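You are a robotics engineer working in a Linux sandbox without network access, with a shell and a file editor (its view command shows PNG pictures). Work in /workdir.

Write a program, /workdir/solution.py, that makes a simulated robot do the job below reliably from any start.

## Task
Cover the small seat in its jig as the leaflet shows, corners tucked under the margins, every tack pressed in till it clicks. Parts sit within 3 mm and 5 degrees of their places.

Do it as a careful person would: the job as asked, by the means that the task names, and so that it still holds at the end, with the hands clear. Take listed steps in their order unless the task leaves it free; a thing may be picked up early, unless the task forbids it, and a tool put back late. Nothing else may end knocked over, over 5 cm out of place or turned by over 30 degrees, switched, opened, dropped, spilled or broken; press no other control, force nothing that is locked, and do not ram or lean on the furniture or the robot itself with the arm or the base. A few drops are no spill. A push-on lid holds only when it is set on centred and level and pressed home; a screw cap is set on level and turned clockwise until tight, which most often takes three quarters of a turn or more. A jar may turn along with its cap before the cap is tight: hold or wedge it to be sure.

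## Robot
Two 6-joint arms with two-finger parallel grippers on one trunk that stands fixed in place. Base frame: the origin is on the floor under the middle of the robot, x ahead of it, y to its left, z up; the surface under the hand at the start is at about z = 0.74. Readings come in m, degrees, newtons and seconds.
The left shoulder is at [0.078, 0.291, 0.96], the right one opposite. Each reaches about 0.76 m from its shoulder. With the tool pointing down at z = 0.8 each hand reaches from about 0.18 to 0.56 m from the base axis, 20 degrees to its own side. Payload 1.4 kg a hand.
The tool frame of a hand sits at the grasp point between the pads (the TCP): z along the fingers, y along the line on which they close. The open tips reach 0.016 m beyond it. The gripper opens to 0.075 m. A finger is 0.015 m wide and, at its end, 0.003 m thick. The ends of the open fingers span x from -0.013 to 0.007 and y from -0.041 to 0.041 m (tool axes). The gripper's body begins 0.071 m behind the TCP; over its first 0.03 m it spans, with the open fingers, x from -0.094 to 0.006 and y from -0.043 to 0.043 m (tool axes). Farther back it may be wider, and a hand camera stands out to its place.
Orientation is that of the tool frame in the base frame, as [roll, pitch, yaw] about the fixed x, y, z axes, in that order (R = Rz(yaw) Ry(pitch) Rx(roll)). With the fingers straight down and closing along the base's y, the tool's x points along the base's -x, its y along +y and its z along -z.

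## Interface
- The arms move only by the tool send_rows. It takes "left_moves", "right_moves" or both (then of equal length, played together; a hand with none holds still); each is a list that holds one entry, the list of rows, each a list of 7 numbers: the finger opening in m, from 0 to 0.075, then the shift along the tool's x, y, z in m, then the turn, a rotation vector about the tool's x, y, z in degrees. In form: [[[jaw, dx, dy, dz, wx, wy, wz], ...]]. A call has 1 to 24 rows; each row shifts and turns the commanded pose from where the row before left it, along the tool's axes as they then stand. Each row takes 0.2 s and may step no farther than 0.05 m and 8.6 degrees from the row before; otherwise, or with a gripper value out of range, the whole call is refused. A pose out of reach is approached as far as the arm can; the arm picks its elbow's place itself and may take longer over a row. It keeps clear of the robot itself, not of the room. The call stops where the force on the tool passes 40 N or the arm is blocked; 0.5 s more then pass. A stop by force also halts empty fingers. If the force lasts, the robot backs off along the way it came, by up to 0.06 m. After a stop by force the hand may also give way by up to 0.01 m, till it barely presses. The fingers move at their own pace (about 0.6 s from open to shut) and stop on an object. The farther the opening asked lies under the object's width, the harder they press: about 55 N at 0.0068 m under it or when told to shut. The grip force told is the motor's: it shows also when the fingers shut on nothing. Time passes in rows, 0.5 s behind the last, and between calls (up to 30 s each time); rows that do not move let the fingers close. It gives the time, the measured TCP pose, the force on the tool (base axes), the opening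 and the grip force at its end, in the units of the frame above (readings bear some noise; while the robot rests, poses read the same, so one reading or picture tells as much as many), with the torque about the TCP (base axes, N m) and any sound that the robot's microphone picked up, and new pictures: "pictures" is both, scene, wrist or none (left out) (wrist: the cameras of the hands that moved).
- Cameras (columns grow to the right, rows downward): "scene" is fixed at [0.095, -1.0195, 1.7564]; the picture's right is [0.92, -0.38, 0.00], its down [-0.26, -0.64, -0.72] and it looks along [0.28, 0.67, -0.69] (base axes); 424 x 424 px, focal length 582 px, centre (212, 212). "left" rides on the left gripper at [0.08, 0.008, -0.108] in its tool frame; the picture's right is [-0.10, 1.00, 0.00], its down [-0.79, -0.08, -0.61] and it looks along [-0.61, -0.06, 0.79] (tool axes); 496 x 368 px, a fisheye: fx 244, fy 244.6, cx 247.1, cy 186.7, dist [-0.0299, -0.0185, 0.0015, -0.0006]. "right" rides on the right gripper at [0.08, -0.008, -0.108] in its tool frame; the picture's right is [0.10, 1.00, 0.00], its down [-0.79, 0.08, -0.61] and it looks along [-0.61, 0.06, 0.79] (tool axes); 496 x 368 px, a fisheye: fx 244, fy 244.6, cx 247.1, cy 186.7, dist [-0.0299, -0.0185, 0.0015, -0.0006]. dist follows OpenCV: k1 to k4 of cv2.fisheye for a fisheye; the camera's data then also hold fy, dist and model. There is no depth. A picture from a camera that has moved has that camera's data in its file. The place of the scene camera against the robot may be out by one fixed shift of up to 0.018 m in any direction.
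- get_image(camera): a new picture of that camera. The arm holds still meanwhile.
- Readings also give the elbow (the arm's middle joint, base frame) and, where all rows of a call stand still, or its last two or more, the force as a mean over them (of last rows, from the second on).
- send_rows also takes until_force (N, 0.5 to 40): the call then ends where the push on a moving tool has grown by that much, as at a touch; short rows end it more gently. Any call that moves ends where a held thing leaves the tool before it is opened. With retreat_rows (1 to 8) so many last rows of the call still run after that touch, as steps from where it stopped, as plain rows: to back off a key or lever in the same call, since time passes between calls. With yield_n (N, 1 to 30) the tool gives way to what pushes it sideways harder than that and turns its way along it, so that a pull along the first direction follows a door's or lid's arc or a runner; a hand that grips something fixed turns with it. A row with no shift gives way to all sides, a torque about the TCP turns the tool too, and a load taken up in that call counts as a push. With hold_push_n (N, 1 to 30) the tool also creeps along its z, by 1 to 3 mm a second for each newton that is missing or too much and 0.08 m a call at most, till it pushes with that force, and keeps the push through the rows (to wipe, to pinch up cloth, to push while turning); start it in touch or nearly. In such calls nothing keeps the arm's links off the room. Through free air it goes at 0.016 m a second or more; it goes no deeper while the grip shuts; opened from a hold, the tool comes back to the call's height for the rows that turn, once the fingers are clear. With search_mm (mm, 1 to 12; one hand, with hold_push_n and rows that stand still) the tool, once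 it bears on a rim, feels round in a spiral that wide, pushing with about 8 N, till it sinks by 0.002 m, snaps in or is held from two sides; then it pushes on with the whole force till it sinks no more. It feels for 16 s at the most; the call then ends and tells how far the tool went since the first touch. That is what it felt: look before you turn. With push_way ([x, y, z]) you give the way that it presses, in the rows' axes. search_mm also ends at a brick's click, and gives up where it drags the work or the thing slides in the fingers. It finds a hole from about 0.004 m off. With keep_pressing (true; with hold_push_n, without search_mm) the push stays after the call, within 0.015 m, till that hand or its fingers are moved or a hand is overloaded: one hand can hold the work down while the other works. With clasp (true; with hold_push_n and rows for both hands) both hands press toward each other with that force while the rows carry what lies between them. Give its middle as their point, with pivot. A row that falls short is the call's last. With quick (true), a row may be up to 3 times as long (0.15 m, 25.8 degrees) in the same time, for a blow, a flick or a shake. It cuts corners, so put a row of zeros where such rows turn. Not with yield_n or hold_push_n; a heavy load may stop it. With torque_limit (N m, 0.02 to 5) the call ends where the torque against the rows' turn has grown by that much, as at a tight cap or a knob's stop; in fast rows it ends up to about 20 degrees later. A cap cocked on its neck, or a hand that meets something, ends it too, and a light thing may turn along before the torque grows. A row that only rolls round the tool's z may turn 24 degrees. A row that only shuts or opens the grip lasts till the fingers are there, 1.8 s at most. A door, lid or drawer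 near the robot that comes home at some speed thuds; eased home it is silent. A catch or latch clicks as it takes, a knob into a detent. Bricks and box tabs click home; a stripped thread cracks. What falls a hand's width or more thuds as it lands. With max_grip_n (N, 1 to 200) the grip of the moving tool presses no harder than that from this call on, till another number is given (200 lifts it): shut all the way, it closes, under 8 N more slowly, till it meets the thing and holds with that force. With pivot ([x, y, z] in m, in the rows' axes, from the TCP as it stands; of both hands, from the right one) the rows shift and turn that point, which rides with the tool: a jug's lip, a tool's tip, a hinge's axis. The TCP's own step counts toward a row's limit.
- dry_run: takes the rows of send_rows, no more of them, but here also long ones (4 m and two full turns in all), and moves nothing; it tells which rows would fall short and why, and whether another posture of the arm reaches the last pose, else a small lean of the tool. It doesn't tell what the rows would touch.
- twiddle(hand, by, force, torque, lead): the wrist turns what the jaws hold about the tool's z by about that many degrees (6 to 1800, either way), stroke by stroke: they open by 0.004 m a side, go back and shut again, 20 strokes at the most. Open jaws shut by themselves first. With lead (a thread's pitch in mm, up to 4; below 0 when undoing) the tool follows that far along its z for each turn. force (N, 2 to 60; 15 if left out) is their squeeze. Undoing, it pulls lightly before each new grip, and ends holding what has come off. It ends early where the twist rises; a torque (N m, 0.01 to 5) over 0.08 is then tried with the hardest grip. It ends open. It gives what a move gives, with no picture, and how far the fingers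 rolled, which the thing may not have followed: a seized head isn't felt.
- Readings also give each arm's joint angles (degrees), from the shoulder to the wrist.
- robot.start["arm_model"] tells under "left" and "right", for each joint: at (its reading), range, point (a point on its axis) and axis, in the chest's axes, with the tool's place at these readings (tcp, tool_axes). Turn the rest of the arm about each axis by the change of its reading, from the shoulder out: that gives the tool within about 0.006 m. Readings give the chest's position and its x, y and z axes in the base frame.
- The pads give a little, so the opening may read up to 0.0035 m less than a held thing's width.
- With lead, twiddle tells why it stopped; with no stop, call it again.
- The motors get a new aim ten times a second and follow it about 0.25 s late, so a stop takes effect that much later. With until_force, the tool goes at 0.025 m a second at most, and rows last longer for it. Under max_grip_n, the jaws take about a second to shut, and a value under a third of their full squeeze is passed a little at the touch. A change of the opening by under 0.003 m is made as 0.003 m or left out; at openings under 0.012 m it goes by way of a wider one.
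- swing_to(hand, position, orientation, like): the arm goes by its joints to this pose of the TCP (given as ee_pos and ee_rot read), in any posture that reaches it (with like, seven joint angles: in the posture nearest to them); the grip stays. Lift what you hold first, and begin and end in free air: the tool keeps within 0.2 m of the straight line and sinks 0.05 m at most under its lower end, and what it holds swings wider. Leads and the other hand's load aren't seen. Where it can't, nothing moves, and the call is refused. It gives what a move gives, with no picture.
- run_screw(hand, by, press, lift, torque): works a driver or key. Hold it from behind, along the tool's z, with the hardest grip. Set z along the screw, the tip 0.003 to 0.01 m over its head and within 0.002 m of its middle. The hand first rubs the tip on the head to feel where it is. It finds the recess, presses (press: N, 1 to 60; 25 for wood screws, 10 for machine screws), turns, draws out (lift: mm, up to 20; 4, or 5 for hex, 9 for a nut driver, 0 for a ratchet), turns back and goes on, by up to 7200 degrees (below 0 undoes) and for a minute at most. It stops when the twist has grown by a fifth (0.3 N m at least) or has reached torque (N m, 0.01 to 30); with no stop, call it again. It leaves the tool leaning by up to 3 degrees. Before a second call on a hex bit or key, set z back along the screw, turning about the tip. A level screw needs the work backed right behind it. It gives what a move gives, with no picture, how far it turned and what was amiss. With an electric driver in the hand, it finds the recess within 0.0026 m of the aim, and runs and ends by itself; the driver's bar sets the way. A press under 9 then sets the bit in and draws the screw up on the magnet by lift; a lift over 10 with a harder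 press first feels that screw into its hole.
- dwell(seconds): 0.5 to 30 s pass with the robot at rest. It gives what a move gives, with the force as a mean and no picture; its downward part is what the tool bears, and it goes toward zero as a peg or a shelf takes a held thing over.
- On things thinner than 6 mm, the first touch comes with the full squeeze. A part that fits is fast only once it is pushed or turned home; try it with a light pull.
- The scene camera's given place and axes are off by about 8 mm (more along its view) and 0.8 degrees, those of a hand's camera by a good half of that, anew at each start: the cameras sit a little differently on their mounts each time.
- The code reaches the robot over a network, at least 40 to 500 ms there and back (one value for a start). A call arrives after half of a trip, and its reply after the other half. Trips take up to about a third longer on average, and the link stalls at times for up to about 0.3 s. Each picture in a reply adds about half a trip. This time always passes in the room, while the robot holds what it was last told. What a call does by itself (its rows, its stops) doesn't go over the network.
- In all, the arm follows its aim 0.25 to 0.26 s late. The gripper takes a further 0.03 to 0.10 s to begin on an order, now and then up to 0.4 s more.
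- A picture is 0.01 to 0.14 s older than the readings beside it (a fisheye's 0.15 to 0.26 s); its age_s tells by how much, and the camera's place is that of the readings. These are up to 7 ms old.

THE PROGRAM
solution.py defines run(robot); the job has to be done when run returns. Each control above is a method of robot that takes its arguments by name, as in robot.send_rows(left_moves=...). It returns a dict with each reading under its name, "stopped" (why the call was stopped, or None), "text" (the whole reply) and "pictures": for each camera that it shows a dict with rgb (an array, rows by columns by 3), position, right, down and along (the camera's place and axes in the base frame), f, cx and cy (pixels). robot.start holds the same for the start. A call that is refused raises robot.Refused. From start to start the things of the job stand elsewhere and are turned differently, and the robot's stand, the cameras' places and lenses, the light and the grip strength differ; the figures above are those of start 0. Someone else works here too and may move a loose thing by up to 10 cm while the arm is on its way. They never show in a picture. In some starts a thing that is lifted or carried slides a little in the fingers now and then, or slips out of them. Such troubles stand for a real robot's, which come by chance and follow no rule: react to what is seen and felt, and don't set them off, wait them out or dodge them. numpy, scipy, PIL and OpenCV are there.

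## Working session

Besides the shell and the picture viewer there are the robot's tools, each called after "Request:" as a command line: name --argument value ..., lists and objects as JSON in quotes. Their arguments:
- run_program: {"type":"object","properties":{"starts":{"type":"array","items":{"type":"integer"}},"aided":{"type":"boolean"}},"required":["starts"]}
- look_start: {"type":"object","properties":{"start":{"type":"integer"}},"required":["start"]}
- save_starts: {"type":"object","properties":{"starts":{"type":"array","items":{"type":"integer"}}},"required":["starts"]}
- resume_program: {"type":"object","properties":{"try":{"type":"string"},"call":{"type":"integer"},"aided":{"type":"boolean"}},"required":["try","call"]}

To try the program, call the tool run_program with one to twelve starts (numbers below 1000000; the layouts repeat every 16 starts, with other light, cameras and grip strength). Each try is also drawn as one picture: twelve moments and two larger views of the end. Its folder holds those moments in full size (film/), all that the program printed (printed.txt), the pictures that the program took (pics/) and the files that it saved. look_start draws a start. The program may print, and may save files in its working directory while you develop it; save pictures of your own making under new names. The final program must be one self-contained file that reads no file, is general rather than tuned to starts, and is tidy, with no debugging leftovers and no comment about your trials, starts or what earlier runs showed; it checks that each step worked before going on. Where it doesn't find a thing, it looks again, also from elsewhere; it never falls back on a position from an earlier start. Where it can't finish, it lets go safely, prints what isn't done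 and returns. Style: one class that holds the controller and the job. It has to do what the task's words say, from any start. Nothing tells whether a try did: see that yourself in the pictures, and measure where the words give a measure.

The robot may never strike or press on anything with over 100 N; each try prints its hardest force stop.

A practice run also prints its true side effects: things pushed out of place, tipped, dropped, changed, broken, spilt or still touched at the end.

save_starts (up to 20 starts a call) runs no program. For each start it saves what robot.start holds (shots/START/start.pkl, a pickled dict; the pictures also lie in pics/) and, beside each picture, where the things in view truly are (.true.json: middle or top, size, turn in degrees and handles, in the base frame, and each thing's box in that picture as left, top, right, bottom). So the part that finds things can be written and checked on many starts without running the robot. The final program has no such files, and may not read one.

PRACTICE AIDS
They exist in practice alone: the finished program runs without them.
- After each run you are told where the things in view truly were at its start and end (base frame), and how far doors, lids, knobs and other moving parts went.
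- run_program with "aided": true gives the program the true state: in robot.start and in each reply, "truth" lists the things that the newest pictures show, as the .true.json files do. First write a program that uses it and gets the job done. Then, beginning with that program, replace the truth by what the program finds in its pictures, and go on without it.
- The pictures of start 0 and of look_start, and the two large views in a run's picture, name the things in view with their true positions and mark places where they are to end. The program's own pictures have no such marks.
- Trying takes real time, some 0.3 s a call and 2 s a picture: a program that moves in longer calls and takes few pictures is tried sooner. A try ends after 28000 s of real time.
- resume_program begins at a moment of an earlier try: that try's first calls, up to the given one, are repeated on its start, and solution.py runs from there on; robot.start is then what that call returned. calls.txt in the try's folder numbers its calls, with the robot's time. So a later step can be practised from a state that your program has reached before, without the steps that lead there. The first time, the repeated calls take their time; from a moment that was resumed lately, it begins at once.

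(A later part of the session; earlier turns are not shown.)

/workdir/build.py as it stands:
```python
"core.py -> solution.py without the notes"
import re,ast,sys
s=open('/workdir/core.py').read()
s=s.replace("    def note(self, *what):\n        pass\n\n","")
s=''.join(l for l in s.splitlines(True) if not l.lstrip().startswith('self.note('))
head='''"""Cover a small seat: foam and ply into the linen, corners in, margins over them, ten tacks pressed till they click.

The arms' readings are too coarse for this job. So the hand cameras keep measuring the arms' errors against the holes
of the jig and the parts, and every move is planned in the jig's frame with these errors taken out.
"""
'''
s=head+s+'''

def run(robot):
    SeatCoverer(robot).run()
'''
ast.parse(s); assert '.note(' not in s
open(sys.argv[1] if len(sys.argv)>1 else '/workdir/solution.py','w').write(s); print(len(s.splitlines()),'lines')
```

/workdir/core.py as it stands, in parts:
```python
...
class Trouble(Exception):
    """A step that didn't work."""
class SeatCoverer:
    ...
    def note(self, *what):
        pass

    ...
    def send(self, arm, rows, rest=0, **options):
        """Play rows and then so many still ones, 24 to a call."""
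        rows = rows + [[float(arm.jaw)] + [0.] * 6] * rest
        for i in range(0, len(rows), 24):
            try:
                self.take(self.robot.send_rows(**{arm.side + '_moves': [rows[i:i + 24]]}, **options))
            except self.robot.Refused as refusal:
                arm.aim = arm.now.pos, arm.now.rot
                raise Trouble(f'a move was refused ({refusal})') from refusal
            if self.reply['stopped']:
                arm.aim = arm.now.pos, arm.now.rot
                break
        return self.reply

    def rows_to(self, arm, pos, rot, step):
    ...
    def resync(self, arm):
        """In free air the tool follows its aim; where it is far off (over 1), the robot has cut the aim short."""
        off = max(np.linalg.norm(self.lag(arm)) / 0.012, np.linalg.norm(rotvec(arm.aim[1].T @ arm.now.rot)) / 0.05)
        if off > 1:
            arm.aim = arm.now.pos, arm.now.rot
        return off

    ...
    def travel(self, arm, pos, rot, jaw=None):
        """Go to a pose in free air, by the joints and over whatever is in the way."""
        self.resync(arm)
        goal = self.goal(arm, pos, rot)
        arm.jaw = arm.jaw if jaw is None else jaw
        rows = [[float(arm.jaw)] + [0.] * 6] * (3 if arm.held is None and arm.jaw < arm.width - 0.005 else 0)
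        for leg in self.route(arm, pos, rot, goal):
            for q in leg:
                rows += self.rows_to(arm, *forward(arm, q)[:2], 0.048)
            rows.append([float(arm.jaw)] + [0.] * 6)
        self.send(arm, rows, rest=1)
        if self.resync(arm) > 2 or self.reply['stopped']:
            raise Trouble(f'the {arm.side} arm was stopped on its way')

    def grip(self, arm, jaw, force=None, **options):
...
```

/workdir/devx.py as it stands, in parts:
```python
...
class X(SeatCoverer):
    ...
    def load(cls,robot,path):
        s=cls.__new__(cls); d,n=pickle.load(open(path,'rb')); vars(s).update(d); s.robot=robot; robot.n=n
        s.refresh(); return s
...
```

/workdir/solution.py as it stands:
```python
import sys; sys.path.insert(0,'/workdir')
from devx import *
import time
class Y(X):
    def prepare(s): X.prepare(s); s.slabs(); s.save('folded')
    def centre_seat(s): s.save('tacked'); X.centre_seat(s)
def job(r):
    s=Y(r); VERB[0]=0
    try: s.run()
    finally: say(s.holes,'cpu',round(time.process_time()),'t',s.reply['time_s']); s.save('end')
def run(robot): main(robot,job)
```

Request:
run_program --starts '[145,144,164,166,174]' --aided true

```text
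start 145: the program ran to its end; ended at 1541 s after 619 calls; force stops 2, the hardest at 40 N; side effects: none; picture: runs/061_start145/film.png
truly, at the start (base frame, m): firm foam slab middle [0.585, 0.275, 0.775], turned -90.0 degrees; drilled seat ply middle [0.585, -0.335, 0.765], turned -90.0 degrees; press tack middle [0.398, 0.15, 0.76], turned 53.0 degrees; press tack middle [0.336, 0.083, 0.748], turned -107.0 degrees; press tack middle [0.372, 0.002, 0.76], turned 58.0 degrees; press tack middle [0.365, 0.331, 0.76], turned 5.0 degrees; press tack middle [0.419, 0.411, 0.76], turned -2.0 degrees; press tack middle [0.423, -0.077, 0.76], turned -34.0 degrees; press tack middle [0.341, -0.42, 0.748], turned 100.0 degrees; press tack middle [0.377, -0.367, 0.76], turned 12.0 degrees; press tack middle [0.428, -0.175, 0.76], turned -54.0 degrees; press tack middle [0.452, -0.334, 0.76], turned -99.0 degrees; front linen margin middle [0.454, -0.03, 0.812], turned to -35.1 degrees (shut -60.0, open 93.0); front right linen corner middle [0.468, -0.147, 0.811], turned to -35.1 degrees (shut -60.0, open 93.0); front left linen corner middle [0.468, 0.087, 0.811], turned to -35.1 degrees (shut -60.0, open 93.0); left linen margin middle [0.56, 0.101, 0.812], turned to -35.1 degrees (shut -60.0, open 93.0)
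truly, at the end (base frame, m): firm foam slab middle [0.56, -0.029, 0.771], turned -89.0 degrees; drilled seat ply middle [0.558, -0.031, 0.79], turned -90.0 degrees; press tack middle [0.528, 0.07, 0.798], turned 127.0 degrees; press tack middle [0.588, 0.07, 0.798], turned 165.0 degrees; press tack middle [0.589, -0.132, 0.798], turned -147.0 degrees; press tack middle [0.482, -0.031, 0.798], turned 170.0 degrees; press tack middle [0.482, 0.029, 0.798], turned 137.0 degrees; press tack middle [0.635, -0.09, 0.798], turned 159.0 degrees; press tack middle [0.634, 0.03, 0.798], turned 148.0 degrees; press tack middle [0.483, -0.091, 0.798], turned -161.0 degrees; press tack middle [0.529, -0.132, 0.798], turned -170.0 degrees; press tack middle [0.634, -0.03, 0.798], turned -159.0 degrees; yellow air stapler magazine slide middle [0.414, 0.868, 0.762], slid to 0.0 (shut 0.0, open 0.11)
truly, parts that move: front linen margin turns from -60 (shut) to 93 (open) degrees: -35.1 at the start, -38.7 to 91.5 on the way, 91.2 at the end; front right linen corner turns from -60 (shut) to 93 (open) degrees: -35.1 at the start, -36.3 to 91.5 on the way, 90.7 at the end; front left linen corner turns from -60 (shut) to 93 (open) degrees: -35.1 at the start, -36.8 to 90.9 on the way, 90.7 at the end; left linen margin turns from -60 (shut) to 93 (open) degrees: -35.1 at the start, -35.8 to 91.4 on the way, 91.2 at the end; back left linen corner turns from -60 (shut) to 93 (open) degrees: -35.1 at the start, -36 to 90.9 on the way, 90.7 at the end; yellow air stapler magazine slide slides from 0 (shut) to 110 (open) mm: 0 at the start, 0 to 0 on the way, 0 at the end; right linen margin turns from -60 (shut) to 93 (open) degrees: -35.1 at the start, -35.6 to 92 on the way, 91.2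 at the end; back right linen corner turns from -60 (shut) to 93 (open) degrees: -35.1 at the start, -35.4 to 91.5 on the way, 90.7 at the end

start 144: the program ran to its end; ended at 1958 s after 696 calls; force stops 2, the hardest at 40 N; side effects: none; picture: runs/061_start144/film.png
truly, at the start (base frame, m): firm foam slab middle [0.535, 0.225, 0.775], turned -90.0 degrees; drilled seat ply middle [0.535, -0.385, 0.765], turned -90.0 degrees; press tack middle [0.369, 0.065, 0.76], turned 102.0 degrees; press tack middle [0.4, 0.233, 0.76], turned 176.0 degrees; press tack middle [0.331, 0.334, 0.76], turned -90.0 degrees; press tack middle [0.453, 0.385, 0.748], turned 67.0 degrees; press tack middle [0.41, 0.268, 0.76], turned 49.0 degrees; press tack middle [0.34, -0.099, 0.76], turned -162.0 degrees; press tack middle [0.287, -0.024, 0.751], turned 170.0 degrees; press tack middle [0.334, -0.478, 0.76], turned 177.0 degrees; press tack middle [0.323, -0.291, 0.76], turned -22.0 degrees; press tack middle [0.315, -0.232, 0.76], turned -87.0 degrees; front linen margin middle [0.404, -0.08, 0.812], turned to -35.1 degrees (shut -60.0, open 93.0); front right linen corner middle [0.418, -0.197, 0.811], turned to -35.1 degrees (shut -60.0, open 93.0); front left linen corner middle [0.418, 0.037, 0.811], turned to -35.1 degrees (shut -60.0, open 93.0); right linen margin middle [0.51, -0.211, 0.812], turned to -35.1 degrees (shut -60.0, open 93.0)
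truly, at the end (base frame, m): firm foam slab middle [0.509, -0.078, 0.771], turned -90.0 degrees; drilled seat ply middle [0.508, -0.08, 0.79], turned -90.0 degrees; press tack middle [0.538, 0.021, 0.798], turned 155.0 degrees; press tack middle [0.584, -0.02, 0.798], turned 171.0 degrees; press tack middle [0.432, -0.021, 0.798], turned 121.0 degrees; press tack middle [0.432, -0.081, 0.798], turned 16.0 degrees; press tack middle [0.478, 0.021, 0.798], turned 176.0 degrees; press tack middle [0.539, -0.181, 0.798], turned 172.0 degrees; press tack middle [0.433, -0.141, 0.798], turned -12.0 degrees; press tack middle [0.584, -0.08, 0.798], turned -128.0 degrees; press tack middle [0.479, -0.181, 0.798], turned 167.0 degrees; press tack middle [0.585, -0.14, 0.798], turned 171.0 degrees; front right linen corner middle [0.437, -0.177, 0.796], turned to 90.7 degrees (shut -60.0, open 93.0)
truly, parts that move: front linen margin turns from -60 (shut) to 93 (open) degrees: -35.1 at the start, -36.3 to 91.7 on the way, 91.2 at the end; front right linen corner turns from -60 (shut) to 93 (open) degrees: -35.1 at the start, -35.6 to 92.9 on the way, 90.7 at the end; front left linen corner turns from -60 (shut) to 93 (open) degrees: -35.1 at the start, -36.3 to 91.1 on the way, 90.7 at the end; right linen margin turns from -60 (shut) to 93 (open) degrees: -35.1 at the start, -35.4 to 91.4 on the way, 91.1 at the end; left linen margin turns from -60 (shut) to 93 (open) degrees: -35.1 at the start, -38 to 91.3 on the way, 91.2 at the end; back left linen corner turns from -60 (shut) to 93 (open) degrees: -35.1 at the start, -35.8 to 91.4 on the way, 90.7 at the end; yellow air stapler magazine slide slides from 0 (shut) to 110 (open) mm: 0 at the start, 0 to 0 on the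 way, 0 at the end; yellow air stapler trigger turns from 0 (shut) to 14 (open) degrees: -0 at the start, -0 to -0 on the way, -0 at the end

start 164: the program ran to its end; ended at 1894 s after 670 calls; force stops 1, the hardest at 40 N; side effects: none; picture: runs/061_start164/film.png
truly, at the start (base frame, m): firm foam slab middle [0.535, 0.125, 0.775], turned -90.0 degrees; drilled seat ply middle [0.535, -0.485, 0.765], turned -90.0 degrees; press tack middle [0.32, -0.176, 0.76], turned -106.0 degrees; press tack middle [0.399, 0.132, 0.76], turned -9.0 degrees; press tack middle [0.289, 0.084, 0.75], turned -172.0 degrees; press tack middle [0.408, 0.06, 0.76], turned 91.0 degrees; press tack middle [0.325, 0.142, 0.76], turned 0.0 degrees; press tack middle [0.306, -0.581, 0.76], turned -5.0 degrees; press tack middle [0.398, -0.58, 0.76], turned 86.0 degrees; press tack middle [0.288, -0.302, 0.748], turned -103.0 degrees; press tack middle [0.285, -0.495, 0.751], turned 137.0 degrees; press tack middle [0.369, -0.322, 0.76], turned -56.0 degrees; front left linen corner middle [0.418, -0.063, 0.811], turned to -35.1 degrees (shut -60.0, open 93.0); front right linen corner middle [0.418, -0.297, 0.811], turned to -35.1 degrees (shut -60.0, open 93.0); left linen margin middle [0.51, -0.049, 0.812], turned to -35.1 degrees (shut -60.0, open 93.0); right linen margin middle [0.51, -0.311, 0.812], turned to -35.1 degrees (shut -60.0, open 93.0)
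truly, at the end (base frame, m): firm foam slab middle [0.511, -0.181, 0.771], turned -90.0 degrees; drilled seat ply middle [0.509, -0.182, 0.79], turned -90.0 degrees; press tack middle [0.539, -0.282, 0.797], turned 154.0 degrees; press tack middle [0.433, -0.121, 0.798], turned 157.0 degrees; press tack middle [0.479, -0.08, 0.798], turned 146.0 degrees; press tack middle [0.539, -0.081, 0.798], turned 169.0 degrees; press tack middle [0.433, -0.181, 0.798], turned 154.0 degrees; press tack middle [0.585, -0.122, 0.798], turned -137.0 degrees; press tack middle [0.433, -0.241, 0.798], turned -154.0 degrees; press tack middle [0.585, -0.242, 0.798], turned -165.0 degrees; press tack middle [0.585, -0.182, 0.798], turned -176.0 degrees; press tack middle [0.479, -0.282, 0.798], turned 155.0 degrees; yellow air stapler magazine slide middle [0.365, 0.718, 0.762], slid to 0.0 (shut 0.0, open 0.11); yellow air stapler hose coupler middle [0.256, 0.782, 0.762], turned -82.0 degrees; front right linen corner middle [0.438, -0.279, 0.796], turned to 90.7 degrees (shut -60.0, open 93.0); yellow air stapler middle [0.383, 0.781, 0.762], turned -82.0 degrees
truly, parts that move: front left linen corner turns from -60 (shut) to 93 (open) degrees: -35.1 at the start, -36.1 to 91.7 on the way, 90.7 at the end; front right linen corner turns from -60 (shut) to 93 (open) degrees: -35.1 at the start, -36.5 to 93 on the way, 90.7 at the end; left linen margin turns from -60 (shut) to 93 (open) degrees: -35.1 at the start, -35.5 to 92.2 on the way, 91.2 at the end; right linen margin turns from -60 (shut) to 93 (open) degrees: -35.1 at the start, -35.6 to 91.5 on the way, 91.2 at the end; yellow air stapler magazine slide slides from 0 (shut) to 110 (open) mm: 0 at the start, 0 to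 0 on the way, 0 at the end; front linen margin turns from -60 (shut) to 93 (open) degrees: -35.1 at the start, -36.8 to 91.5 on the way, 91.1 at the end; yellow air stapler trigger turns from 0 (shut) to 14 (open) degrees: -0 at the start, -0 to -0 on the way, -0 at the end; back right linen corner turns from -60 (shut) to 93 (open) degrees: -35.1 at the start, -35.6 to 93 on the way, 90.7 at the end

start 166: the program ran to its end; ended at 1531 s after 651 calls; force stops 3, the hardest at 40 N; side effects: none; picture: runs/061_start166/film.png
truly, at the start (base frame, m): firm foam slab middle [0.485, 0.275, 0.775], turned -90.0 degrees; drilled seat ply middle [0.485, -0.335, 0.765], turned -90.0 degrees; press tack middle [0.261, 0.162, 0.76], turned -80.0 degrees; press tack middle [0.334, 0.433, 0.748], turned -92.0 degrees; press tack middle [0.271, 0.241, 0.76], turned 25.0 degrees; press tack middle [0.265, 0.02, 0.76], turned -135.0 degrees; press tack middle [0.235, 0.308, 0.748], turned 16.0 degrees; press tack middle [0.257, -0.163, 0.76], turned -101.0 degrees; press tack middle [0.261, -0.425, 0.76], turned -63.0 degrees; press tack middle [0.27, -0.236, 0.76], turned -65.0 degrees; press tack middle [0.27, -0.202, 0.76], turned -64.0 degrees; press tack middle [0.36, -0.403, 0.76], turned 6.0 degrees; front left linen corner middle [0.368, 0.087, 0.811], turned to -35.1 degrees (shut -60.0, open 93.0); left linen margin middle [0.46, 0.101, 0.812], turned to -35.1 degrees (shut -60.0, open 93.0); front right linen corner middle [0.368, -0.147, 0.811], turned to -35.1 degrees (shut -60.0, open 93.0); right linen margin middle [0.46, -0.161, 0.812], turned to -35.1 degrees (shut -60.0, open 93.0)
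truly, at the end (base frame, m): firm foam slab middle [0.462, -0.03, 0.771], turned -90.0 degrees; drilled seat ply middle [0.46, -0.03, 0.79], turned -90.0 degrees; press tack middle [0.536, 0.031, 0.798], turned 122.0 degrees; press tack middle [0.536, -0.029, 0.798], turned 160.0 degrees; press tack middle [0.429, 0.071, 0.798], turned 176.0 degrees; press tack middle [0.489, 0.071, 0.798], turned 144.0 degrees; press tack middle [0.384, 0.03, 0.798], turned 135.0 degrees; press tack middle [0.49, -0.131, 0.798], turned 175.0 degrees; press tack middle [0.384, -0.03, 0.798], turned -166.0 degrees; press tack middle [0.43, -0.131, 0.798], turned 176.0 degrees; press tack middle [0.536, -0.089, 0.798], turned -145.0 degrees; press tack middle [0.384, -0.09, 0.798], turned -120.0 degrees
truly, parts that move: front left linen corner turns from -60 (shut) to 93 (open) degrees: -35.1 at the start, -36.1 to 91.2 on the way, 90.7 at the end; left linen margin turns from -60 (shut) to 93 (open) degrees: -35.1 at the start, -37.2 to 91.5 on the way, 91.2 at the end; front right linen corner turns from -60 (shut) to 93 (open) degrees: -35.1 at the start, -35.5 to 91 on the way, 90.7 at the end; right linen margin turns from -60 (shut) to 93 (open) degrees: -35.1 at the start, -35.3 to 92.5 on the way, 91.2 at the end; back right linen corner turns from -60 (shut) to 93 (open) degrees: -35.1 at the start, -35.3 to 92.3 on the way, 90.7 at the end; front linen margin turns from -60 (shut) to 93 (open) degrees: -35.1 at the start, -35.5 to 92.4 on the way, 91.2 at the end; yellow air stapler magazine slide slides from 0 (shut) to 110 (open) mm: 0 at the start, 0 to 0 on the way, 0 at the end; back left linen corner turns from -60 (shut) to 93 (open) degrees: -35.1 at the start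, -36.2 to 91.6 on the way, 90.7 at the end

start 174: the program ran to its end; ended at 1591 s after 663 calls; force stops 2, the hardest at 40 N; side effects: none; picture: runs/061_start174/film.png
truly, at the start (base frame, m): firm foam slab middle [0.485, 0.325, 0.775], turned -90.0 degrees; drilled seat ply middle [0.485, -0.285, 0.765], turned -90.0 degrees; press tack middle [0.235, 0.408, 0.748], turned -126.0 degrees; press tack middle [0.301, 0.188, 0.76], turned 25.0 degrees; press tack middle [0.258, 0.161, 0.76], turned -115.0 degrees; press tack middle [0.272, 0.244, 0.76], turned 56.0 degrees; press tack middle [0.294, 0.362, 0.76], turned 170.0 degrees; press tack middle [0.232, -0.104, 0.748], turned 86.0 degrees; press tack middle [0.233, -0.006, 0.748], turned -110.0 degrees; press tack middle [0.282, -0.12, 0.76], turned -53.0 degrees; press tack middle [0.27, -0.271, 0.76], turned 78.0 degrees; press tack middle [0.349, -0.168, 0.76], turned 81.0 degrees; front linen margin middle [0.354, 0.02, 0.812], turned to -35.1 degrees (shut -60.0, open 93.0); front right linen corner middle [0.368, -0.097, 0.811], turned to -35.1 degrees (shut -60.0, open 93.0); front left linen corner middle [0.368, 0.137, 0.811], turned to -35.1 degrees (shut -60.0, open 93.0); covering jig middle [0.43, 0.02, 0.753], turned -90.0 degrees
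truly, at the end (base frame, m): firm foam slab middle [0.461, 0.02, 0.771], turned -90.0 degrees; drilled seat ply middle [0.46, 0.021, 0.79], turned -90.0 degrees; press tack middle [0.384, 0.081, 0.798], turned -150.0 degrees; press tack middle [0.536, 0.081, 0.798], turned 166.0 degrees; press tack middle [0.49, 0.122, 0.798], turned 150.0 degrees; press tack middle [0.43, 0.122, 0.798], turned 164.0 degrees; press tack middle [0.384, 0.021, 0.798], turned 130.0 degrees; press tack middle [0.536, -0.039, 0.798], turned -161.0 degrees; press tack middle [0.49, -0.08, 0.798], turned -144.0 degrees; press tack middle [0.43, -0.08, 0.798], turned -155.0 degrees; press tack middle [0.384, -0.039, 0.798], turned -131.0 degrees
truly, parts that move: front linen margin turns from -60 (shut) to 93 (open) degrees: -35.1 at the start, -37.3 to 92.5 on the way, 91.2 at the end; front right linen corner turns from -60 (shut) to 93 (open) degrees: -35.1 at the start, -35.7 to 91.1 on the way, 90.7 at the end; front left linen corner turns from -60 (shut) to 93 (open) degrees: -35.1 at the start, -35.7 to 90.8 on the way, 90.7 at the end; left linen margin turns from -60 (shut) to 93 (open) degrees: -35.1 at the start, -35.7 to 91.3 on the way, 91.2 at the end; back left linen corner turns from -60 (shut) to 93 (open) degrees: -35.1 at the start, -35.5 to 91.9 on the way, 90.7 at the end; right linen margin turns from -60 (shut) to 93 (open) degrees: -35.1 at the start, -35.6 to 92.5 on the way, 91.2 at the end; back right linen corner turns from -60 (shut) to 93 (open) degrees: -35.1 at the start, -35.4 to 92 on the way, 90.7 at the end; back linen margin turns from -60 (shut) to 93 (open) degrees: -35.1 at the start, -35.3 to 92.6 on the way, 91.2 at the end
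```

```bash
cd /workdir && python build.py; for d in runs/061_*; do echo "== $d jabs $(grep -c ' jab ' $d/out.txt) snaps $(grep -c snap $d/out.txt)"; grep -E "going on|again$|Not done" $d/out.txt; sed -n '/CHECKPOINT tacked/,$p' $d/out.txt | grep -E "found|slid|truth|seat" | sed 's/drilled s/ply/; s/firm foam/foam/; s/\.0,/,/g; s/\.0\]/]/g; s/  */ /g; s/{.*//; s/ t [0-9]* p.*//' | cut -c1-170; done; python - <<'E'
import pickle,numpy as np,glob
for d in sorted(glob.glob('/workdir/runs/06[01]_*')):
    L=pickle.load(open(d+'/log.pkl','rb'))
    js=[(i,t['centre'][:2],t['yaw']) for i,(_,_,r) in enumerate(L) for t in r.get('truth') or [] if 'jig' in t['name']]
    print(d[-12:],len(js),js[:1],js[-1:])
E
```

```text
1991 lines
== runs/061_start144 jabs 10 snaps 10
the foam has left the fingers; looking again
the ply has left the fingers; looking again
the left arm was stopped on its way; going on
a tack isn't where it was; going on
#678 r found [ 0.0024 0.0006 0.0433 -0.0016 0.0015 0.0052]
 truth [('foam', [2, 2, 19], -90, 0), ('ply', [2, 1, 38], -90, 0)] 
#689 r slid [0.003 0.0017 0. ] [-0.0028 -0.0022 0.0004]
#695 r found [-0.001 -0.0007 0.0433 -0.0016 0.0015 0.0052]
 truth [('foam', [-1, 2, 19], -90, 0), ('ply', [-2, 0, 38], -90, 0)] 
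The seat is covered, and all ten tacks have clicked.
== runs/061_start145 jabs 10 snaps 10
the fingers don't get hold of a tack; going on
#597 l found [ 0.0021 0.0011 0.0431 -0.001 0.0011 0.0043]
 truth [('foam', [2, 2, 19], -90, 0), ('ply', [2, 1, 38], -90, 0)] 
#608 r slid [0.0033 0.0013 0. ] [-0.0033 -0.0014 0.0001]
#618 r found [-0.0014 -0.0011 0.0431 -0.001 0.001 0.0043]
 truth [('foam', [0, 1, 19], -89, 0), ('ply', [-2, -1, 38], -90, 0)] 
The seat is covered, and all ten tacks have clicked.
== runs/061_start164 jabs 10 snaps 10
the right arm was stopped on its way; going on
a tack isn't where it was; going on
#652 r found [ 0.0023 -0.0019 0.0431 -0.0008 0.0007 0.0001]
 truth [('foam', [2, -1, 19], -90, 0), ('ply', [2, -2, 38], -90, 0)] 
#663 r slid [ 0.0028 -0.0018 0. ] [-0.0026 0.0016 0.0004]
#669 r found [-0.0006 -0.001 0.0431 -0.0008 0.0007 0.0001]
 truth [('foam', [1, -1, 19], -90, 0), ('ply', [-1, -2, 38], -90, 0)] 
The seat is covered, and all ten tacks have clicked.
== runs/061_start166 jabs 11 snaps 10
the ply has left the fingers; looking again
the left arm was stopped on its way; going on
#632 l found [ 0.0025 -0.0001 0.0432 -0.0002 0.0014 0.0009]
 truth [('foam', [3, 0, 19], -90, 0), ('ply', [3, 0, 38], -90, 0)] 
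#643 l slid [ 0.0031 -0.0002 0. ] [-0.003 0.0006 0.0002]
#649 l found [-0.0003 0.0003 0.0432 -0.0002 0.0014 0.0009]
 truth [('foam', [2, 0, 19], -90, 0), ('ply', [0, 0, 38], -90, 0)] 
The seat is covered, and all ten tacks have clicked.
== runs/061_start174 jabs 10 snaps 10
the fingers don't get hold of a tack; going on
the fingers don't get hold of a tack; going on
#644 l found [0.0021 0. 0.0429 0.0002 0.0008 0.0024]
 truth [('foam', [1, 0, 19], -90, 0), ('ply', [2, 0, 38], -90, 0)] 
#655 l slid [0.0027 0.0006 0. ] [-0.0024 -0.0002 -0.0002]
#661 l found [-0.0002 0.0006 0.0429 0.0002 0.0008 0.0024]
 truth [('foam', [1, 0, 19], -90, 0), ('ply', [0, 1, 38], -90, 0)] 
The seat is covered, and all ten tacks have clicked.
060_start144 291 [(40, [0.48, -0.08], -90.0)] [(664, [0.48, -0.08], -90.0)]
060_start145 444 [(53, [0.53, -0.03], -90.0)] [(688, [0.53, -0.03], -90.0)]
060_start161 444 [(17, [0.53, -0.03], -90.0)] [(642, [0.53, -0.03], -90.0)]
060_start173 390 [(51, [0.53, -0.03], -90.0)] [(614, [0.53, -0.03], -90.0)]
061_start144 326 [(40, [0.48, -0.08], -90.0)] [(691, [0.48, -0.08], -90.0)]
061_start145 386 [(54, [0.53, -0.03], -90.0)] [(610, [0.53, -0.03], -90.0)]
061_start164 386 [(2, [0.48, -0.18], -90.0)] [(665, [0.48, -0.18], -90.0)]
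061_start166 436 [(29, [0.43, -0.03], -90.0)] [(649, [0.43, -0.03], -90.0)]
061_start174 365 [(0, [0.43, 0.02], -90.0)] [(657, [0.43, 0.02], -90.0)]
```

```bash
cd /workdir && for d in runs/061_start144 runs/061_start164 runs/061_start166; do grep -B4 -A1 "stopped on its way" $d/out.txt | cut -c1-150; done; cat > t83.py <<'E'
import pickle,numpy as np,re,sys
np.set_printoptions(precision=4,suppress=True,linewidth=200)
d,a,b=sys.argv[1],int(sys.argv[2]),int(sys.argv[3])
L=pickle.load(open(f'runs/{d}/log.pkl','rb'))
for i in range(a,b):
    n,k,r=L[i]
    side='left' if 'left_moves' in k else 'right'
    rows=np.array(k[side+'_moves'][0])
    print(i,side,len(rows),{a:b for a,b in k.items() if 'moves' not in a},'sum',rows.sum(0)[1:],'|',r['time_s'],r[side+'_ee_pos'],r[side+'_ee_rot'],r[side+'_contact_force'],r['stopped'])
E
```

```text
#416 l inspect 1.19 -76 | mid [-137  144    8] 90 err [ 1.1 -1.9 -0. ] 91 | t 1163 p [-120  132   56] w 0.0598
#416 l shift head -76 0 4.0 left t 1163 p [-120  132   56] w 0.0598
#418 l again head 0.85 [-0.1 -1.   0. ] | mid [-138  143    8] 90 err [ 0.5 -3.  -0. ] 91 | t 1170 p [-140  157   40] w 0.0267
   !427 None stopped in row 16 (left hand): the held thing left the tool; the commanded pose is now the measured  ['stops so far: 1, the hardest at 40
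the left arm was stopped on its way; going on
#431 l inspect 1.13 25 | mid [-136  112    8] 90 err [ 1.   0.5 -0. ] 91 | t 1205 p [-162   63   58] w 0.0603
#324 r again head 1.06 [-0.1 -1.4  0. ] | mid [-109 -402    8] 90 err [ 0.3 -2.3 -0. ] 91 | t 915 p [-107 -391   42] w 0.028
#336 r inspect 1.39 -63 | mid [-158  -93    8] 90 err [ 0.9 -0.5 -0. ] 91 | t 946 p [-132  -80   57] w 0.0598
#339 r again head 1.09 [-0.  -0.2  0. ] | mid [-158  -94    8] 90 err [ 0.9 -0.7 -0. ] 91 | t 957 p [-165  -82   43] w 0.028
   !347 None stopped in row 5 (right hand): the held thing left the tool; the commanded pose is now the measured  []
the right arm was stopped on its way; going on
a tack isn't where it was; going on
#316 l standing 8 0.95 t 748 p [-30 102  97] w 0.0
#318 l inspect 1.45 -168 | mid [-226  338   -4] 90 err [-1.2 -0.2  0. ] 91 | t 753 p [-193  334   47] w 0.0602
#318 l shift pin 12 0 0.6 left t 753 p [-193  334   47] w 0.0602
#320 l again pin 1.45 [0. 0. 0.] | mid [-226  338   -4] 90 err [-1.2 -0.2  0. ] 91 | t 759 p [-242  333   35] w 0.0139
the left arm was stopped on its way; going on
#336 l inspect 1.19 87 | mid [-126  464   -4] 90 err [0.2 0.8 0. ] 91 | t 798 p [-98 460  37] w 0.0601
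```

```bash
cd /workdir && python - <<'E'
s=open('core.py').read()
old="""        if self.resync(arm) > 2 or self.reply['stopped']:
            raise Trouble(f'the {arm.side} arm was stopped on its way')
"""
new="""        if self.reply['stopped']:
            raise Trouble(str(self.reply['stopped']).split(';')[0])
        if self.resync(arm) > 2:
            raise Trouble(f'the {arm.side} arm fell short of its place')
"""
assert old in s
s=s.replace(old,new)
open('core.py','w').write(s)
E
python build.py && python -m py_compile solution.py && awk 'length>120' solution.py | wc -l; grep -c "note(" solution.py; cp solution.py final_v4.py
```

```text
1993 lines
0
0
```

Request:
run_program --starts '[208,209,210,211,212,213,214,215,216,217,221,222]'

```text
start 208: the program ran to its end; ended at 1883 s after 692 calls; force stops 1, the hardest at 40 N; side effects: none; picture: runs/062_start208/film.png
truly, at the start (base frame, m): firm foam slab middle [0.535, 0.225, 0.775], turned -90.0 degrees; drilled seat ply middle [0.535, -0.385, 0.765], turned -90.0 degrees; press tack middle [0.369, 0.065, 0.76], turned 102.0 degrees; press tack middle [0.4, 0.233, 0.76], turned 176.0 degrees; press tack middle [0.331, 0.334, 0.76], turned -90.0 degrees; press tack middle [0.453, 0.385, 0.748], turned 67.0 degrees; press tack middle [0.41, 0.268, 0.76], turned 49.0 degrees; press tack middle [0.34, -0.099, 0.76], turned -162.0 degrees; press tack middle [0.287, -0.024, 0.751], turned 170.0 degrees; press tack middle [0.334, -0.478, 0.76], turned 177.0 degrees; press tack middle [0.323, -0.291, 0.76], turned -22.0 degrees; press tack middle [0.315, -0.232, 0.76], turned -87.0 degrees; front linen margin middle [0.404, -0.08, 0.812], turned to -35.1 degrees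 (shut -60.0, open 93.0); front right linen corner middle [0.418, -0.197, 0.811], turned to -35.1 degrees (shut -60.0, open 93.0); front left linen corner middle [0.418, 0.037, 0.811], turned to -35.1 degrees (shut -60.0, open 93.0); covering jig middle [0.48, -0.08, 0.753], turned -90.0 degrees
truly, at the end (base frame, m): firm foam slab middle [0.511, -0.079, 0.771], turned -90.0 degrees; drilled seat ply middle [0.51, -0.08, 0.79], turned -90.0 degrees; press tack middle [0.54, 0.021, 0.798], turned 175.0 degrees; press tack middle [0.586, -0.02, 0.798], turned 123.0 degrees; press tack middle [0.434, -0.02, 0.798], turned 111.0 degrees; press tack middle [0.434, -0.08, 0.798], turned 126.0 degrees; press tack middle [0.48, 0.021, 0.798], turned 176.0 degrees; press tack middle [0.541, -0.181, 0.798], turned 167.0 degrees; press tack middle [0.435, -0.14, 0.798], turned -94.0 degrees; press tack middle [0.586, -0.08, 0.798], turned 170.0 degrees; press tack middle [0.481, -0.181, 0.798], turned 151.0 degrees; press tack middle [0.587, -0.14, 0.798], turned 174.0 degrees; front right linen corner middle [0.439, -0.177, 0.796], turned to 90.7 degrees (shut -60.0, open 93.0)
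truly, parts that move: front linen margin turns from -60 (shut) to 93 (open) degrees: -35.1 at the start, -35.7 to 92.4 on the way, 91.2 at the end; front right linen corner turns from -60 (shut) to 93 (open) degrees: -35.1 at the start, -35.4 to 92.8 on the way, 90.7 at the end; front left linen corner turns from -60 (shut) to 93 (open) degrees: -35.1 at the start, -35.7 to 92.4 on the way, 90.7 at the end; left linen margin turns from -60 (shut) to 93 (open) degrees: -35.1 at the start, -36.9 to 93 on the way, 91.2 at the end; back left linen corner turns from -60 (shut) to 93 (open) degrees: -35.1 at the start, -35.5 to 91.1 on the way, 90.7 at the end; yellow air stapler magazine slide slides from 0 (shut) to 110 (open) mm: 0 at the start, 0 to 0 on the way, 0 at the end; yellow air stapler trigger turns from 0 (shut) to 14 (open) degrees: -0 at the start, -0 to -0 on the way, -0 at the end; right linen margin turns from -60 (shut) to 93 (open) degrees: -35.1 at the start, -35.7 to 91.5 on the way, 91.2 at the end
The seat is covered, and all ten tacks have clicked.

start 209: the program ran to its end; ended at 1723 s after 653 calls; force stops 2, the hardest at 40 N; side effects: none; picture: runs/062_start209/film.png
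truly, at the start (base frame, m): firm foam slab middle [0.585, 0.275, 0.775], turned -90.0 degrees; drilled seat ply middle [0.585, -0.335, 0.765], turned -90.0 degrees; press tack middle [0.398, 0.15, 0.76], turned 53.0 degrees; press tack middle [0.336, 0.083, 0.748], turned -107.0 degrees; press tack middle [0.372, 0.002, 0.76], turned 58.0 degrees; press tack middle [0.365, 0.331, 0.76], turned 5.0 degrees; press tack middle [0.419, 0.411, 0.76], turned -2.0 degrees; press tack middle [0.423, -0.077, 0.76], turned -34.0 degrees; press tack middle [0.341, -0.42, 0.748], turned 100.0 degrees; press tack middle [0.377, -0.367, 0.76], turned 12.0 degrees; press tack middle [0.428, -0.175, 0.76], turned -54.0 degrees; press tack middle [0.452, -0.334, 0.76], turned -99.0 degrees; front left linen corner middle [0.468, 0.087, 0.811], turned to -35.1 degrees (shut -60.0, open 93.0); left linen margin middle [0.56, 0.101, 0.812], turned to -35.1 degrees (shut -60.0, open 93.0); front linen margin middle [0.454, -0.03, 0.812], turned to -35.1 degrees (shut -60.0, open 93.0); front right linen corner middle [0.468, -0.147, 0.811], turned to -35.1 degrees (shut -60.0, open 93.0)
truly, at the end (base frame, m): firm foam slab middle [0.561, -0.031, 0.771], turned -90.0 degrees; drilled seat ply middle [0.559, -0.031, 0.79], turned -90.0 degrees; press tack middle [0.529, 0.069, 0.798], turned 112.0 degrees; press tack middle [0.589, 0.07, 0.798], turned 166.0 degrees; press tack middle [0.589, -0.132, 0.798], turned -150.0 degrees; press tack middle [0.483, 0.028, 0.798], turned 141.0 degrees; press tack middle [0.483, -0.032, 0.798], turned 131.0 degrees; press tack middle [0.635, -0.091, 0.798], turned 172.0 degrees; press tack middle [0.635, 0.029, 0.798], turned -178.0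 degrees; press tack middle [0.483, -0.092, 0.798], turned -165.0 degrees; press tack middle [0.529, -0.133, 0.798], turned -169.0 degrees; press tack middle [0.635, -0.031, 0.798], turned -165.0 degrees; yellow air stapler magazine slide middle [0.414, 0.868, 0.762], slid to 0.0 (shut 0.0, open 0.11)
truly, parts that move: front left linen corner turns from -60 (shut) to 93 (open) degrees: -35.1 at the start, -36.8 to 91 on the way, 90.7 at the end; left linen margin turns from -60 (shut) to 93 (open) degrees: -35.1 at the start, -37.2 to 91.5 on the way, 91.2 at the end; front linen margin turns from -60 (shut) to 93 (open) degrees: -35.1 at the start, -37.1 to 91.6 on the way, 91.2 at the end; front right linen corner turns from -60 (shut) to 93 (open) degrees: -35.1 at the start, -36.9 to 90.9 on the way, 90.7 at the end; right linen margin turns from -60 (shut) to 93 (open) degrees: -35.1 at the start, -40.5 to 91.5 on the way, 91.2 at the end; yellow air stapler magazine slide slides from 0 (shut) to 110 (open) mm: 0 at the start, 0 to 0 on the way, 0 at the end; back right linen corner turns from -60 (shut) to 93 (open) degrees: -35.1 at the start, -36 to 91 on the way, 90.7 at the end; back left linen corner turns from -60 (shut) to 93 (open) degrees: -35.1 at the start, -41.1 to 91 on the way, 90.7 at the end
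The seat is covered, and all ten tacks have clicked.

start 210: the program ran to its end; ended at 1442 s after 611 calls; force stops 1, the hardest at 40 N; side effects: none; picture: runs/062_start210/film.png
truly, at the start (base frame, m): firm foam slab middle [0.535, 0.275, 0.775], turned -90.0 degrees; drilled seat ply middle [0.535, -0.335, 0.765], turned -90.0 degrees; press tack middle [0.29, 0.115, 0.75], turned -173.0 degrees; press tack middle [0.354, 0.441, 0.748], turned 166.0 degrees; press tack middle [0.312, 0.213, 0.76], turned -88.0 degrees; press tack middle [0.284, 0.028, 0.748], turned -50.0 degrees; press tack middle [0.365, 0.23, 0.766], turned -10.0 degrees; press tack middle [0.351, -0.142, 0.76], turned -3.0 degrees; press tack middle [0.343, -0.504, 0.748], turned 4.0 degrees; press tack middle [0.331, -0.398, 0.76], turned 135.0 degrees; press tack middle [0.332, -0.245, 0.76], turned -3.0 degrees; press tack middle [0.357, -0.206, 0.76], turned -167.0 degrees; front left linen corner middle [0.418, 0.087, 0.811], turned to -35.1 degrees (shut -60.0, open 93.0); left linen margin middle [0.51, 0.101, 0.812], turned to -35.1 degrees (shut -60.0, open 93.0); front linen margin middle [0.404, -0.03, 0.812], turned to -35.1 degrees (shut -60.0, open 93.0); back left linen corner middle [0.602, 0.087, 0.811], turned to -35.1 degrees (shut -60.0, open 93.0)
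truly, at the end (base frame, m): firm foam slab middle [0.51, -0.03, 0.771], turned -90.0 degrees; drilled seat ply middle [0.51, -0.031, 0.79], turned -90.0 degrees; press tack middle [0.586, 0.029, 0.798], turned 162.0 degrees; press tack middle [0.434, 0.028, 0.798], turned 141.0 degrees; press tack middle [0.48, 0.07, 0.798], turned 125.0 degrees; press tack middle [0.54, 0.07, 0.798], turned 146.0 degrees; press tack middle [0.586, -0.031, 0.798], turned -26.0 degrees; press tack middle [0.541, -0.132, 0.798], turned 123.0 degrees; press tack middle [0.434, -0.032, 0.798], turned -164.0 degrees; press tack middle [0.434, -0.092, 0.798], turned -124.0 degrees; press tack middle [0.481, -0.132, 0.798], turned 173.0 degrees; press tack middle [0.586, -0.091, 0.798], turned -131.0 degrees
truly, parts that move: front left linen corner turns from -60 (shut) to 93 (open) degrees: -35.1 at the start, -35.3 to 91.7 on the way, 90.7 at the end; left linen margin turns from -60 (shut) to 93 (open) degrees: -35.1 at the start, -35.5 to 92.3 on the way, 91.2 at the end; front linen margin turns from -60 (shut) to 93 (open) degrees: -35.1 at the start, -35.4 to 92.4 on the way, 91.2 at the end; back left linen corner turns from -60 (shut) to 93 (open) degrees: -35.1 at the start, -35.3 to 91.7 on the way, 90.7 at the end; front right linen corner turns from -60 (shut) to 93 (open) degrees: -35.1 at the start, -35.3 to 90.8 on the way, 90.7 at the end; right linen margin turns from -60 (shut) to 93 (open) degrees: -35.1 at the start, -36.7 to 91.3 on the way, 91.2 at the end; yellow air stapler magazine slide slides from 0 (shut) to 110 (open) mm: 0 at the start, 0 to 0 on the way, 0 at the end; back right linen corner turns from -60 (shut) to 93 (open) degrees: -35.1 at the start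, -35.3 to 91 on the way, 90.7 at the end
The seat is covered, and all ten tacks have clicked.

start 211: the program ran to its end; ended at 1993 s after 789 calls; force stops 1, the hardest at 40 N; side effects: none; picture: runs/062_start211/film.png
truly, at the start (base frame, m): firm foam slab middle [0.535, 0.175, 0.775], turned -90.0 degrees; drilled seat ply middle [0.535, -0.435, 0.765], turned -90.0 degrees; press tack middle [0.33, -0.166, 0.76], turned 52.0 degrees; press tack middle [0.374, -0.131, 0.76], turned -82.0 degrees; press tack middle [0.285, 0.162, 0.748], turned -13.0 degrees; press tack middle [0.285, 0.109, 0.748], turned -24.0 degrees; press tack middle [0.355, 0.33, 0.751], turned 99.0 degrees; press tack middle [0.367, -0.309, 0.76], turned -89.0 degrees; press tack middle [0.279, -0.404, 0.751], turned -179.0 degrees; press tack middle [0.366, -0.599, 0.748], turned -126.0 degrees; press tack middle [0.382, -0.561, 0.76], turned -53.0 degrees; press tack middle [0.324, -0.459, 0.76], turned -16.0 degrees; front right linen corner middle [0.418, -0.247, 0.811], turned to -35.1 degrees (shut -60.0, open 93.0); front linen margin middle [0.403, -0.13, 0.812], turned to -35.1 degrees (shut -60.0, open 93.0); right linen margin middle [0.51, -0.261, 0.812], turned to -35.1 degrees (shut -60.0, open 93.0); front left linen corner middle [0.418, -0.013, 0.811], turned to -35.1 degrees (shut -60.0, open 93.0)
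truly, at the end (base frame, m): firm foam slab middle [0.512, -0.129, 0.771], turned -90.0 degrees; drilled seat ply middle [0.512, -0.129, 0.79], turned -90.0 degrees; press tack middle [0.588, -0.188, 0.798], turned -122.0 degrees; press tack middle [0.542, -0.23, 0.798], turned 161.0 degrees; press tack middle [0.436, -0.129, 0.798], turned 15.0 degrees; press tack middle [0.482, -0.028, 0.798], turned 78.0 degrees; press tack middle [0.482, -0.23, 0.798], turned 163.0 degrees; press tack middle [0.273, -0.407, 0.751], turned -179.0 degrees; press tack middle [0.588, -0.068, 0.798], turned -154.0 degrees; press tack middle [0.436, -0.189, 0.798], turned 167.0 degrees; yellow air stapler magazine slide middle [0.365, 0.768, 0.762], slid to 0.0 (shut 0.0, open 0.11); yellow air stapler hose coupler middle [0.256, 0.832, 0.762], turned -82.0 degrees; front right linen corner middle [0.439, -0.226, 0.796], turned to 90.7 degrees (shut -60.0, open 93.0); yellow air stapler trigger middle [0.414, 0.814, 0.762], turned to -0.0 degrees (shut 0.0, open 14.0); right linen margin middle [0.512, -0.233, 0.798], turned to 91.2 degrees (shut -60.0, open 93.0); yellow air stapler middle [0.383, 0.831, 0.762], turned -82.0 degrees
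truly, parts that move: front right linen corner turns from -60 (shut) to 93 (open) degrees: -35.1 at the start, -35.5 to 91 on the way, 90.7 at the end; front linen margin turns from -60 (shut) to 93 (open) degrees: -35.1 at the start, -35.5 to 91.6 on the way, 91.2 at the end; right linen margin turns from -60 (shut) to 93 (open) degrees: -35.1 at the start, -35.4 to 91.6 on the way, 91.2 at the end; front left linen corner turns from -60 (shut) to 93 (open) degrees: -35.1 at the start, -35.7 to 90.8 on the way, 90.7 at the end; back right linen corner turns from -60 (shut) to 93 (open) degrees: -35.1 at the start, -35.3 to 91.8 on the way, 90.7 at the end; yellow air stapler magazine slide slides from 0 (shut) to 110 (open) mm: 0 at the start, 0 to 0 on the way, 0 at the end; yellow air stapler trigger turns from 0 (shut) to 14 (open) degrees: -0 at the start, -0 to -0 on the way, -0 at the end; left linen margin turns from -60 (shut) to 93 (open) degrees: -35.1 at the start, -60 to 91.3 on the way, 91.2 at the end
the fingers don't get hold of a tack; going on
stopped in row 5 (left hand): the held thing left the tool; going on
a tack isn't where it was; going on
a tack isn't where it was; going on
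a tack isn't where it was; going on
Not done: only 9 of the 10 tacks have clicked.

start 212: the program ran to its end; ended at 1775 s after 690 calls; force stops 2, the hardest at 40 N; side effects: none; picture: runs/062_start212/film.png
truly, at the start (base frame, m): firm foam slab middle [0.535, 0.125, 0.775], turned -90.0 degrees; drilled seat ply middle [0.535, -0.485, 0.765], turned -90.0 degrees; press tack middle [0.32, -0.176, 0.76], turned -106.0 degrees; press tack middle [0.399, 0.132, 0.76], turned -9.0 degrees; press tack middle [0.289, 0.084, 0.75], turned -172.0 degrees; press tack middle [0.408, 0.06, 0.76], turned 91.0 degrees; press tack middle [0.325, 0.142, 0.76], turned 0.0 degrees; press tack middle [0.306, -0.581, 0.76], turned -5.0 degrees; press tack middle [0.398, -0.58, 0.76], turned 86.0 degrees; press tack middle [0.288, -0.302, 0.748], turned -103.0 degrees; press tack middle [0.285, -0.495, 0.751], turned 137.0 degrees; press tack middle [0.369, -0.322, 0.76], turned -56.0 degrees; front linen margin middle [0.403, -0.18, 0.812], turned to -35.1 degrees (shut -60.0, open 93.0); front right linen corner middle [0.418, -0.297, 0.811], turned to -35.1 degrees (shut -60.0, open 93.0); front left linen corner middle [0.418, -0.063, 0.811], turned to -35.1 degrees (shut -60.0, open 93.0); right linen margin middle [0.51, -0.311, 0.812], turned to -35.1 degrees (shut -60.0, open 93.0)
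truly, at the end (base frame, m): firm foam slab middle [0.511, -0.18, 0.771], turned -90.0 degrees; drilled seat ply middle [0.51, -0.18, 0.79], turned -90.0 degrees; press tack middle [0.539, -0.281, 0.797], turned 155.0 degrees; press tack middle [0.434, -0.12, 0.798], turned 105.0 degrees; press tack middle [0.48, -0.079, 0.798], turned 145.0 degrees; press tack middle [0.54, -0.079, 0.798], turned 166.0 degrees; press tack middle [0.434, -0.18, 0.798], turned 99.0 degrees; press tack middle [0.586, -0.12, 0.798], turned 173.0 degrees; press tack middle [0.433, -0.24, 0.798], turned 139.0 degrees; press tack middle [0.585, -0.24, 0.798], turned 177.0 degrees; press tack middle [0.586, -0.18, 0.798], turned 165.0 degrees; press tack middle [0.479, -0.281, 0.798], turned 155.0 degrees; yellow air stapler magazine slide middle [0.365, 0.718, 0.762], slid to 0.0 (shut 0.0, open 0.11); yellow air stapler hose coupler middle [0.256, 0.782, 0.762], turned -82.0 degrees; front right linen corner middle [0.438, -0.278, 0.796], turned to 90.7 degrees (shut -60.0, open 93.0); yellow air stapler middle [0.383, 0.781, 0.762], turned -82.0 degrees
truly, parts that move: front linen margin turns from -60 (shut) to 93 (open) degrees: -35.1 at the start, -40.7 to 91.9 on the way, 90.8 at the end; front right linen corner turns from -60 (shut) to 93 (open) degrees: -35.1 at the start, -35.4 to 91.1 on the way, 90.7 at the end; front left linen corner turns from -60 (shut) to 93 (open) degrees: -35.1 at the start, -35.4 to 91.7 on the way, 90.7 at the end; right linen margin turns from -60 (shut) to 93 (open) degrees: -35.1 at the start, -35.5 to 91.6 on the way, 91.2 at the end; back right linen corner turns from -60 (shut) to 93 (open) degrees: -35.1 at the start, -35.7 to 91.1 on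 the way, 90.7 at the end; yellow air stapler magazine slide slides from 0 (shut) to 110 (open) mm: 0 at the start, 0 to 0 on the way, 0 at the end; yellow air stapler trigger turns from 0 (shut) to 14 (open) degrees: -0 at the start, -0 to -0 on the way, -0 at the end; left linen margin turns from -60 (shut) to 93 (open) degrees: -35.1 at the start, -35.4 to 92.3 on the way, 91.2 at the end
the foam has left the fingers; looking again
the foam has left the fingers; looking again
the right hand doesn't get to its place; looking again
The seat is covered, and all ten tacks have clicked.

start 213: the program ran to its end; ended at 2017 s after 807 calls; force stops 2, the hardest at 40 N; side effects: none; picture: runs/062_start213/film.png
truly, at the start (base frame, m): firm foam slab middle [0.535, 0.275, 0.775], turned -90.0 degrees; drilled seat ply middle [0.535, -0.335, 0.765], turned -90.0 degrees; press tack middle [0.431, 0.426, 0.748], turned -75.0 degrees; press tack middle [0.284, 0.385, 0.748], turned 46.0 degrees; press tack middle [0.304, 0.02, 0.76], turned 24.0 degrees; press tack middle [0.314, 0.298, 0.76], turned -14.0 degrees; press tack middle [0.462, 0.422, 0.748], turned -177.0 degrees; press tack middle [0.29, -0.194, 0.751], turned 136.0 degrees; press tack middle [0.367, 0.003, 0.76], turned 84.0 degrees; press tack middle [0.339, -0.36, 0.76], turned 37.0 degrees; press tack middle [0.303, -0.097, 0.76], turned 62.0 degrees; press tack middle [0.409, -0.379, 0.76], turned 180.0 degrees; front linen margin middle [0.404, -0.03, 0.812], turned to -35.1 degrees (shut -60.0, open 93.0); front left linen corner middle [0.418, 0.087, 0.811], turned to -35.1 degrees (shut -60.0, open 93.0); front right linen corner middle [0.418, -0.147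, 0.811], turned to -35.1 degrees (shut -60.0, open 93.0); left linen margin middle [0.51, 0.101, 0.812], turned to -35.1 degrees (shut -60.0, open 93.0)
truly, at the end (base frame, m): firm foam slab middle [0.51, -0.029, 0.771], turned -89.0 degrees; drilled seat ply middle [0.51, -0.03, 0.79], turned -90.0 degrees; press tack middle [0.586, -0.029, 0.798], turned 160.0 degrees; press tack middle [0.434, 0.03, 0.798], turned 141.0 degrees; press tack middle [0.586, 0.031, 0.798], turned 177.0 degrees; press tack middle [0.434, -0.03, 0.798], turned 132.0 degrees; press tack middle [0.48, 0.071, 0.798], turned -60.0 degrees; press tack middle [0.586, -0.089, 0.798], turned 68.0 degrees; press tack middle [0.54, 0.072, 0.798], turned -176.0 degrees; press tack middle [0.481, -0.131, 0.798], turned -153.0 degrees; press tack middle [0.541, -0.13, 0.798], turned -134.0 degrees; press tack middle [0.434, -0.09, 0.798], turned -124.0 degrees; yellow air stapler magazine slide middle [0.365, 0.868, 0.762], slid to 0.0 (shut 0.0, open 0.11)
truly, parts that move: front linen margin turns from -60 (shut) to 93 (open) degrees: -35.1 at the start, -37.4 to 92.5 on the way, 91.2 at the end; front left linen corner turns from -60 (shut) to 93 (open) degrees: -35.1 at the start, -35.3 to 91.2 on the way, 90.7 at the end; front right linen corner turns from -60 (shut) to 93 (open) degrees: -35.1 at the start, -35.4 to 91.8 on the way, 90.7 at the end; left linen margin turns from -60 (shut) to 93 (open) degrees: -35.1 at the start, -35.4 to 91.6 on the way, 91.2 at the end; back left linen corner turns from -60 (shut) to 93 (open) degrees: -35.1 at the start, -35.3 to 91.1 on the way, 90.7 at the end; yellow air stapler magazine slide slides from 0 (shut) to 110 (open) mm: 0 at the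 start, 0 to 0 on the way, 0 at the end; right linen margin turns from -60 (shut) to 93 (open) degrees: -35.1 at the start, -35.4 to 91.4 on the way, 91.2 at the end; back right linen corner turns from -60 (shut) to 93 (open) degrees: -35.1 at the start, -35.3 to 93 on the way, 90.7 at the end
a tack doesn't come to lie right; going on
a tack doesn't go into its eyelet; going on
a tack isn't where it was; going on
a tack isn't where it was; going on
The seat is covered, and all ten tacks have clicked.

start 214: the program ran to its end; ended at 1533 s after 611 calls; force stops 2, the hardest at 40 N; side effects: none; picture: runs/062_start214/film.png
truly, at the start (base frame, m): firm foam slab middle [0.485, 0.275, 0.775], turned -90.0 degrees; drilled seat ply middle [0.485, -0.335, 0.765], turned -90.0 degrees; press tack middle [0.261, 0.162, 0.76], turned -80.0 degrees; press tack middle [0.334, 0.433, 0.748], turned -92.0 degrees; press tack middle [0.271, 0.241, 0.76], turned 25.0 degrees; press tack middle [0.265, 0.02, 0.76], turned -135.0 degrees; press tack middle [0.235, 0.308, 0.748], turned 16.0 degrees; press tack middle [0.257, -0.163, 0.76], turned -101.0 degrees; press tack middle [0.261, -0.425, 0.76], turned -63.0 degrees; press tack middle [0.27, -0.236, 0.76], turned -65.0 degrees; press tack middle [0.27, -0.202, 0.76], turned -64.0 degrees; press tack middle [0.36, -0.403, 0.76], turned 6.0 degrees; front right linen corner middle [0.368, -0.147, 0.811], turned to -35.1 degrees (shut -60.0, open 93.0); front left linen corner middle [0.368, 0.087, 0.811], turned to -35.1 degrees (shut -60.0, open 93.0); right linen margin middle [0.46, -0.161, 0.812], turned to -35.1 degrees (shut -60.0, open 93.0); left linen margin middle [0.46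, 0.101, 0.812], turned to -35.1 degrees (shut -60.0, open 93.0)
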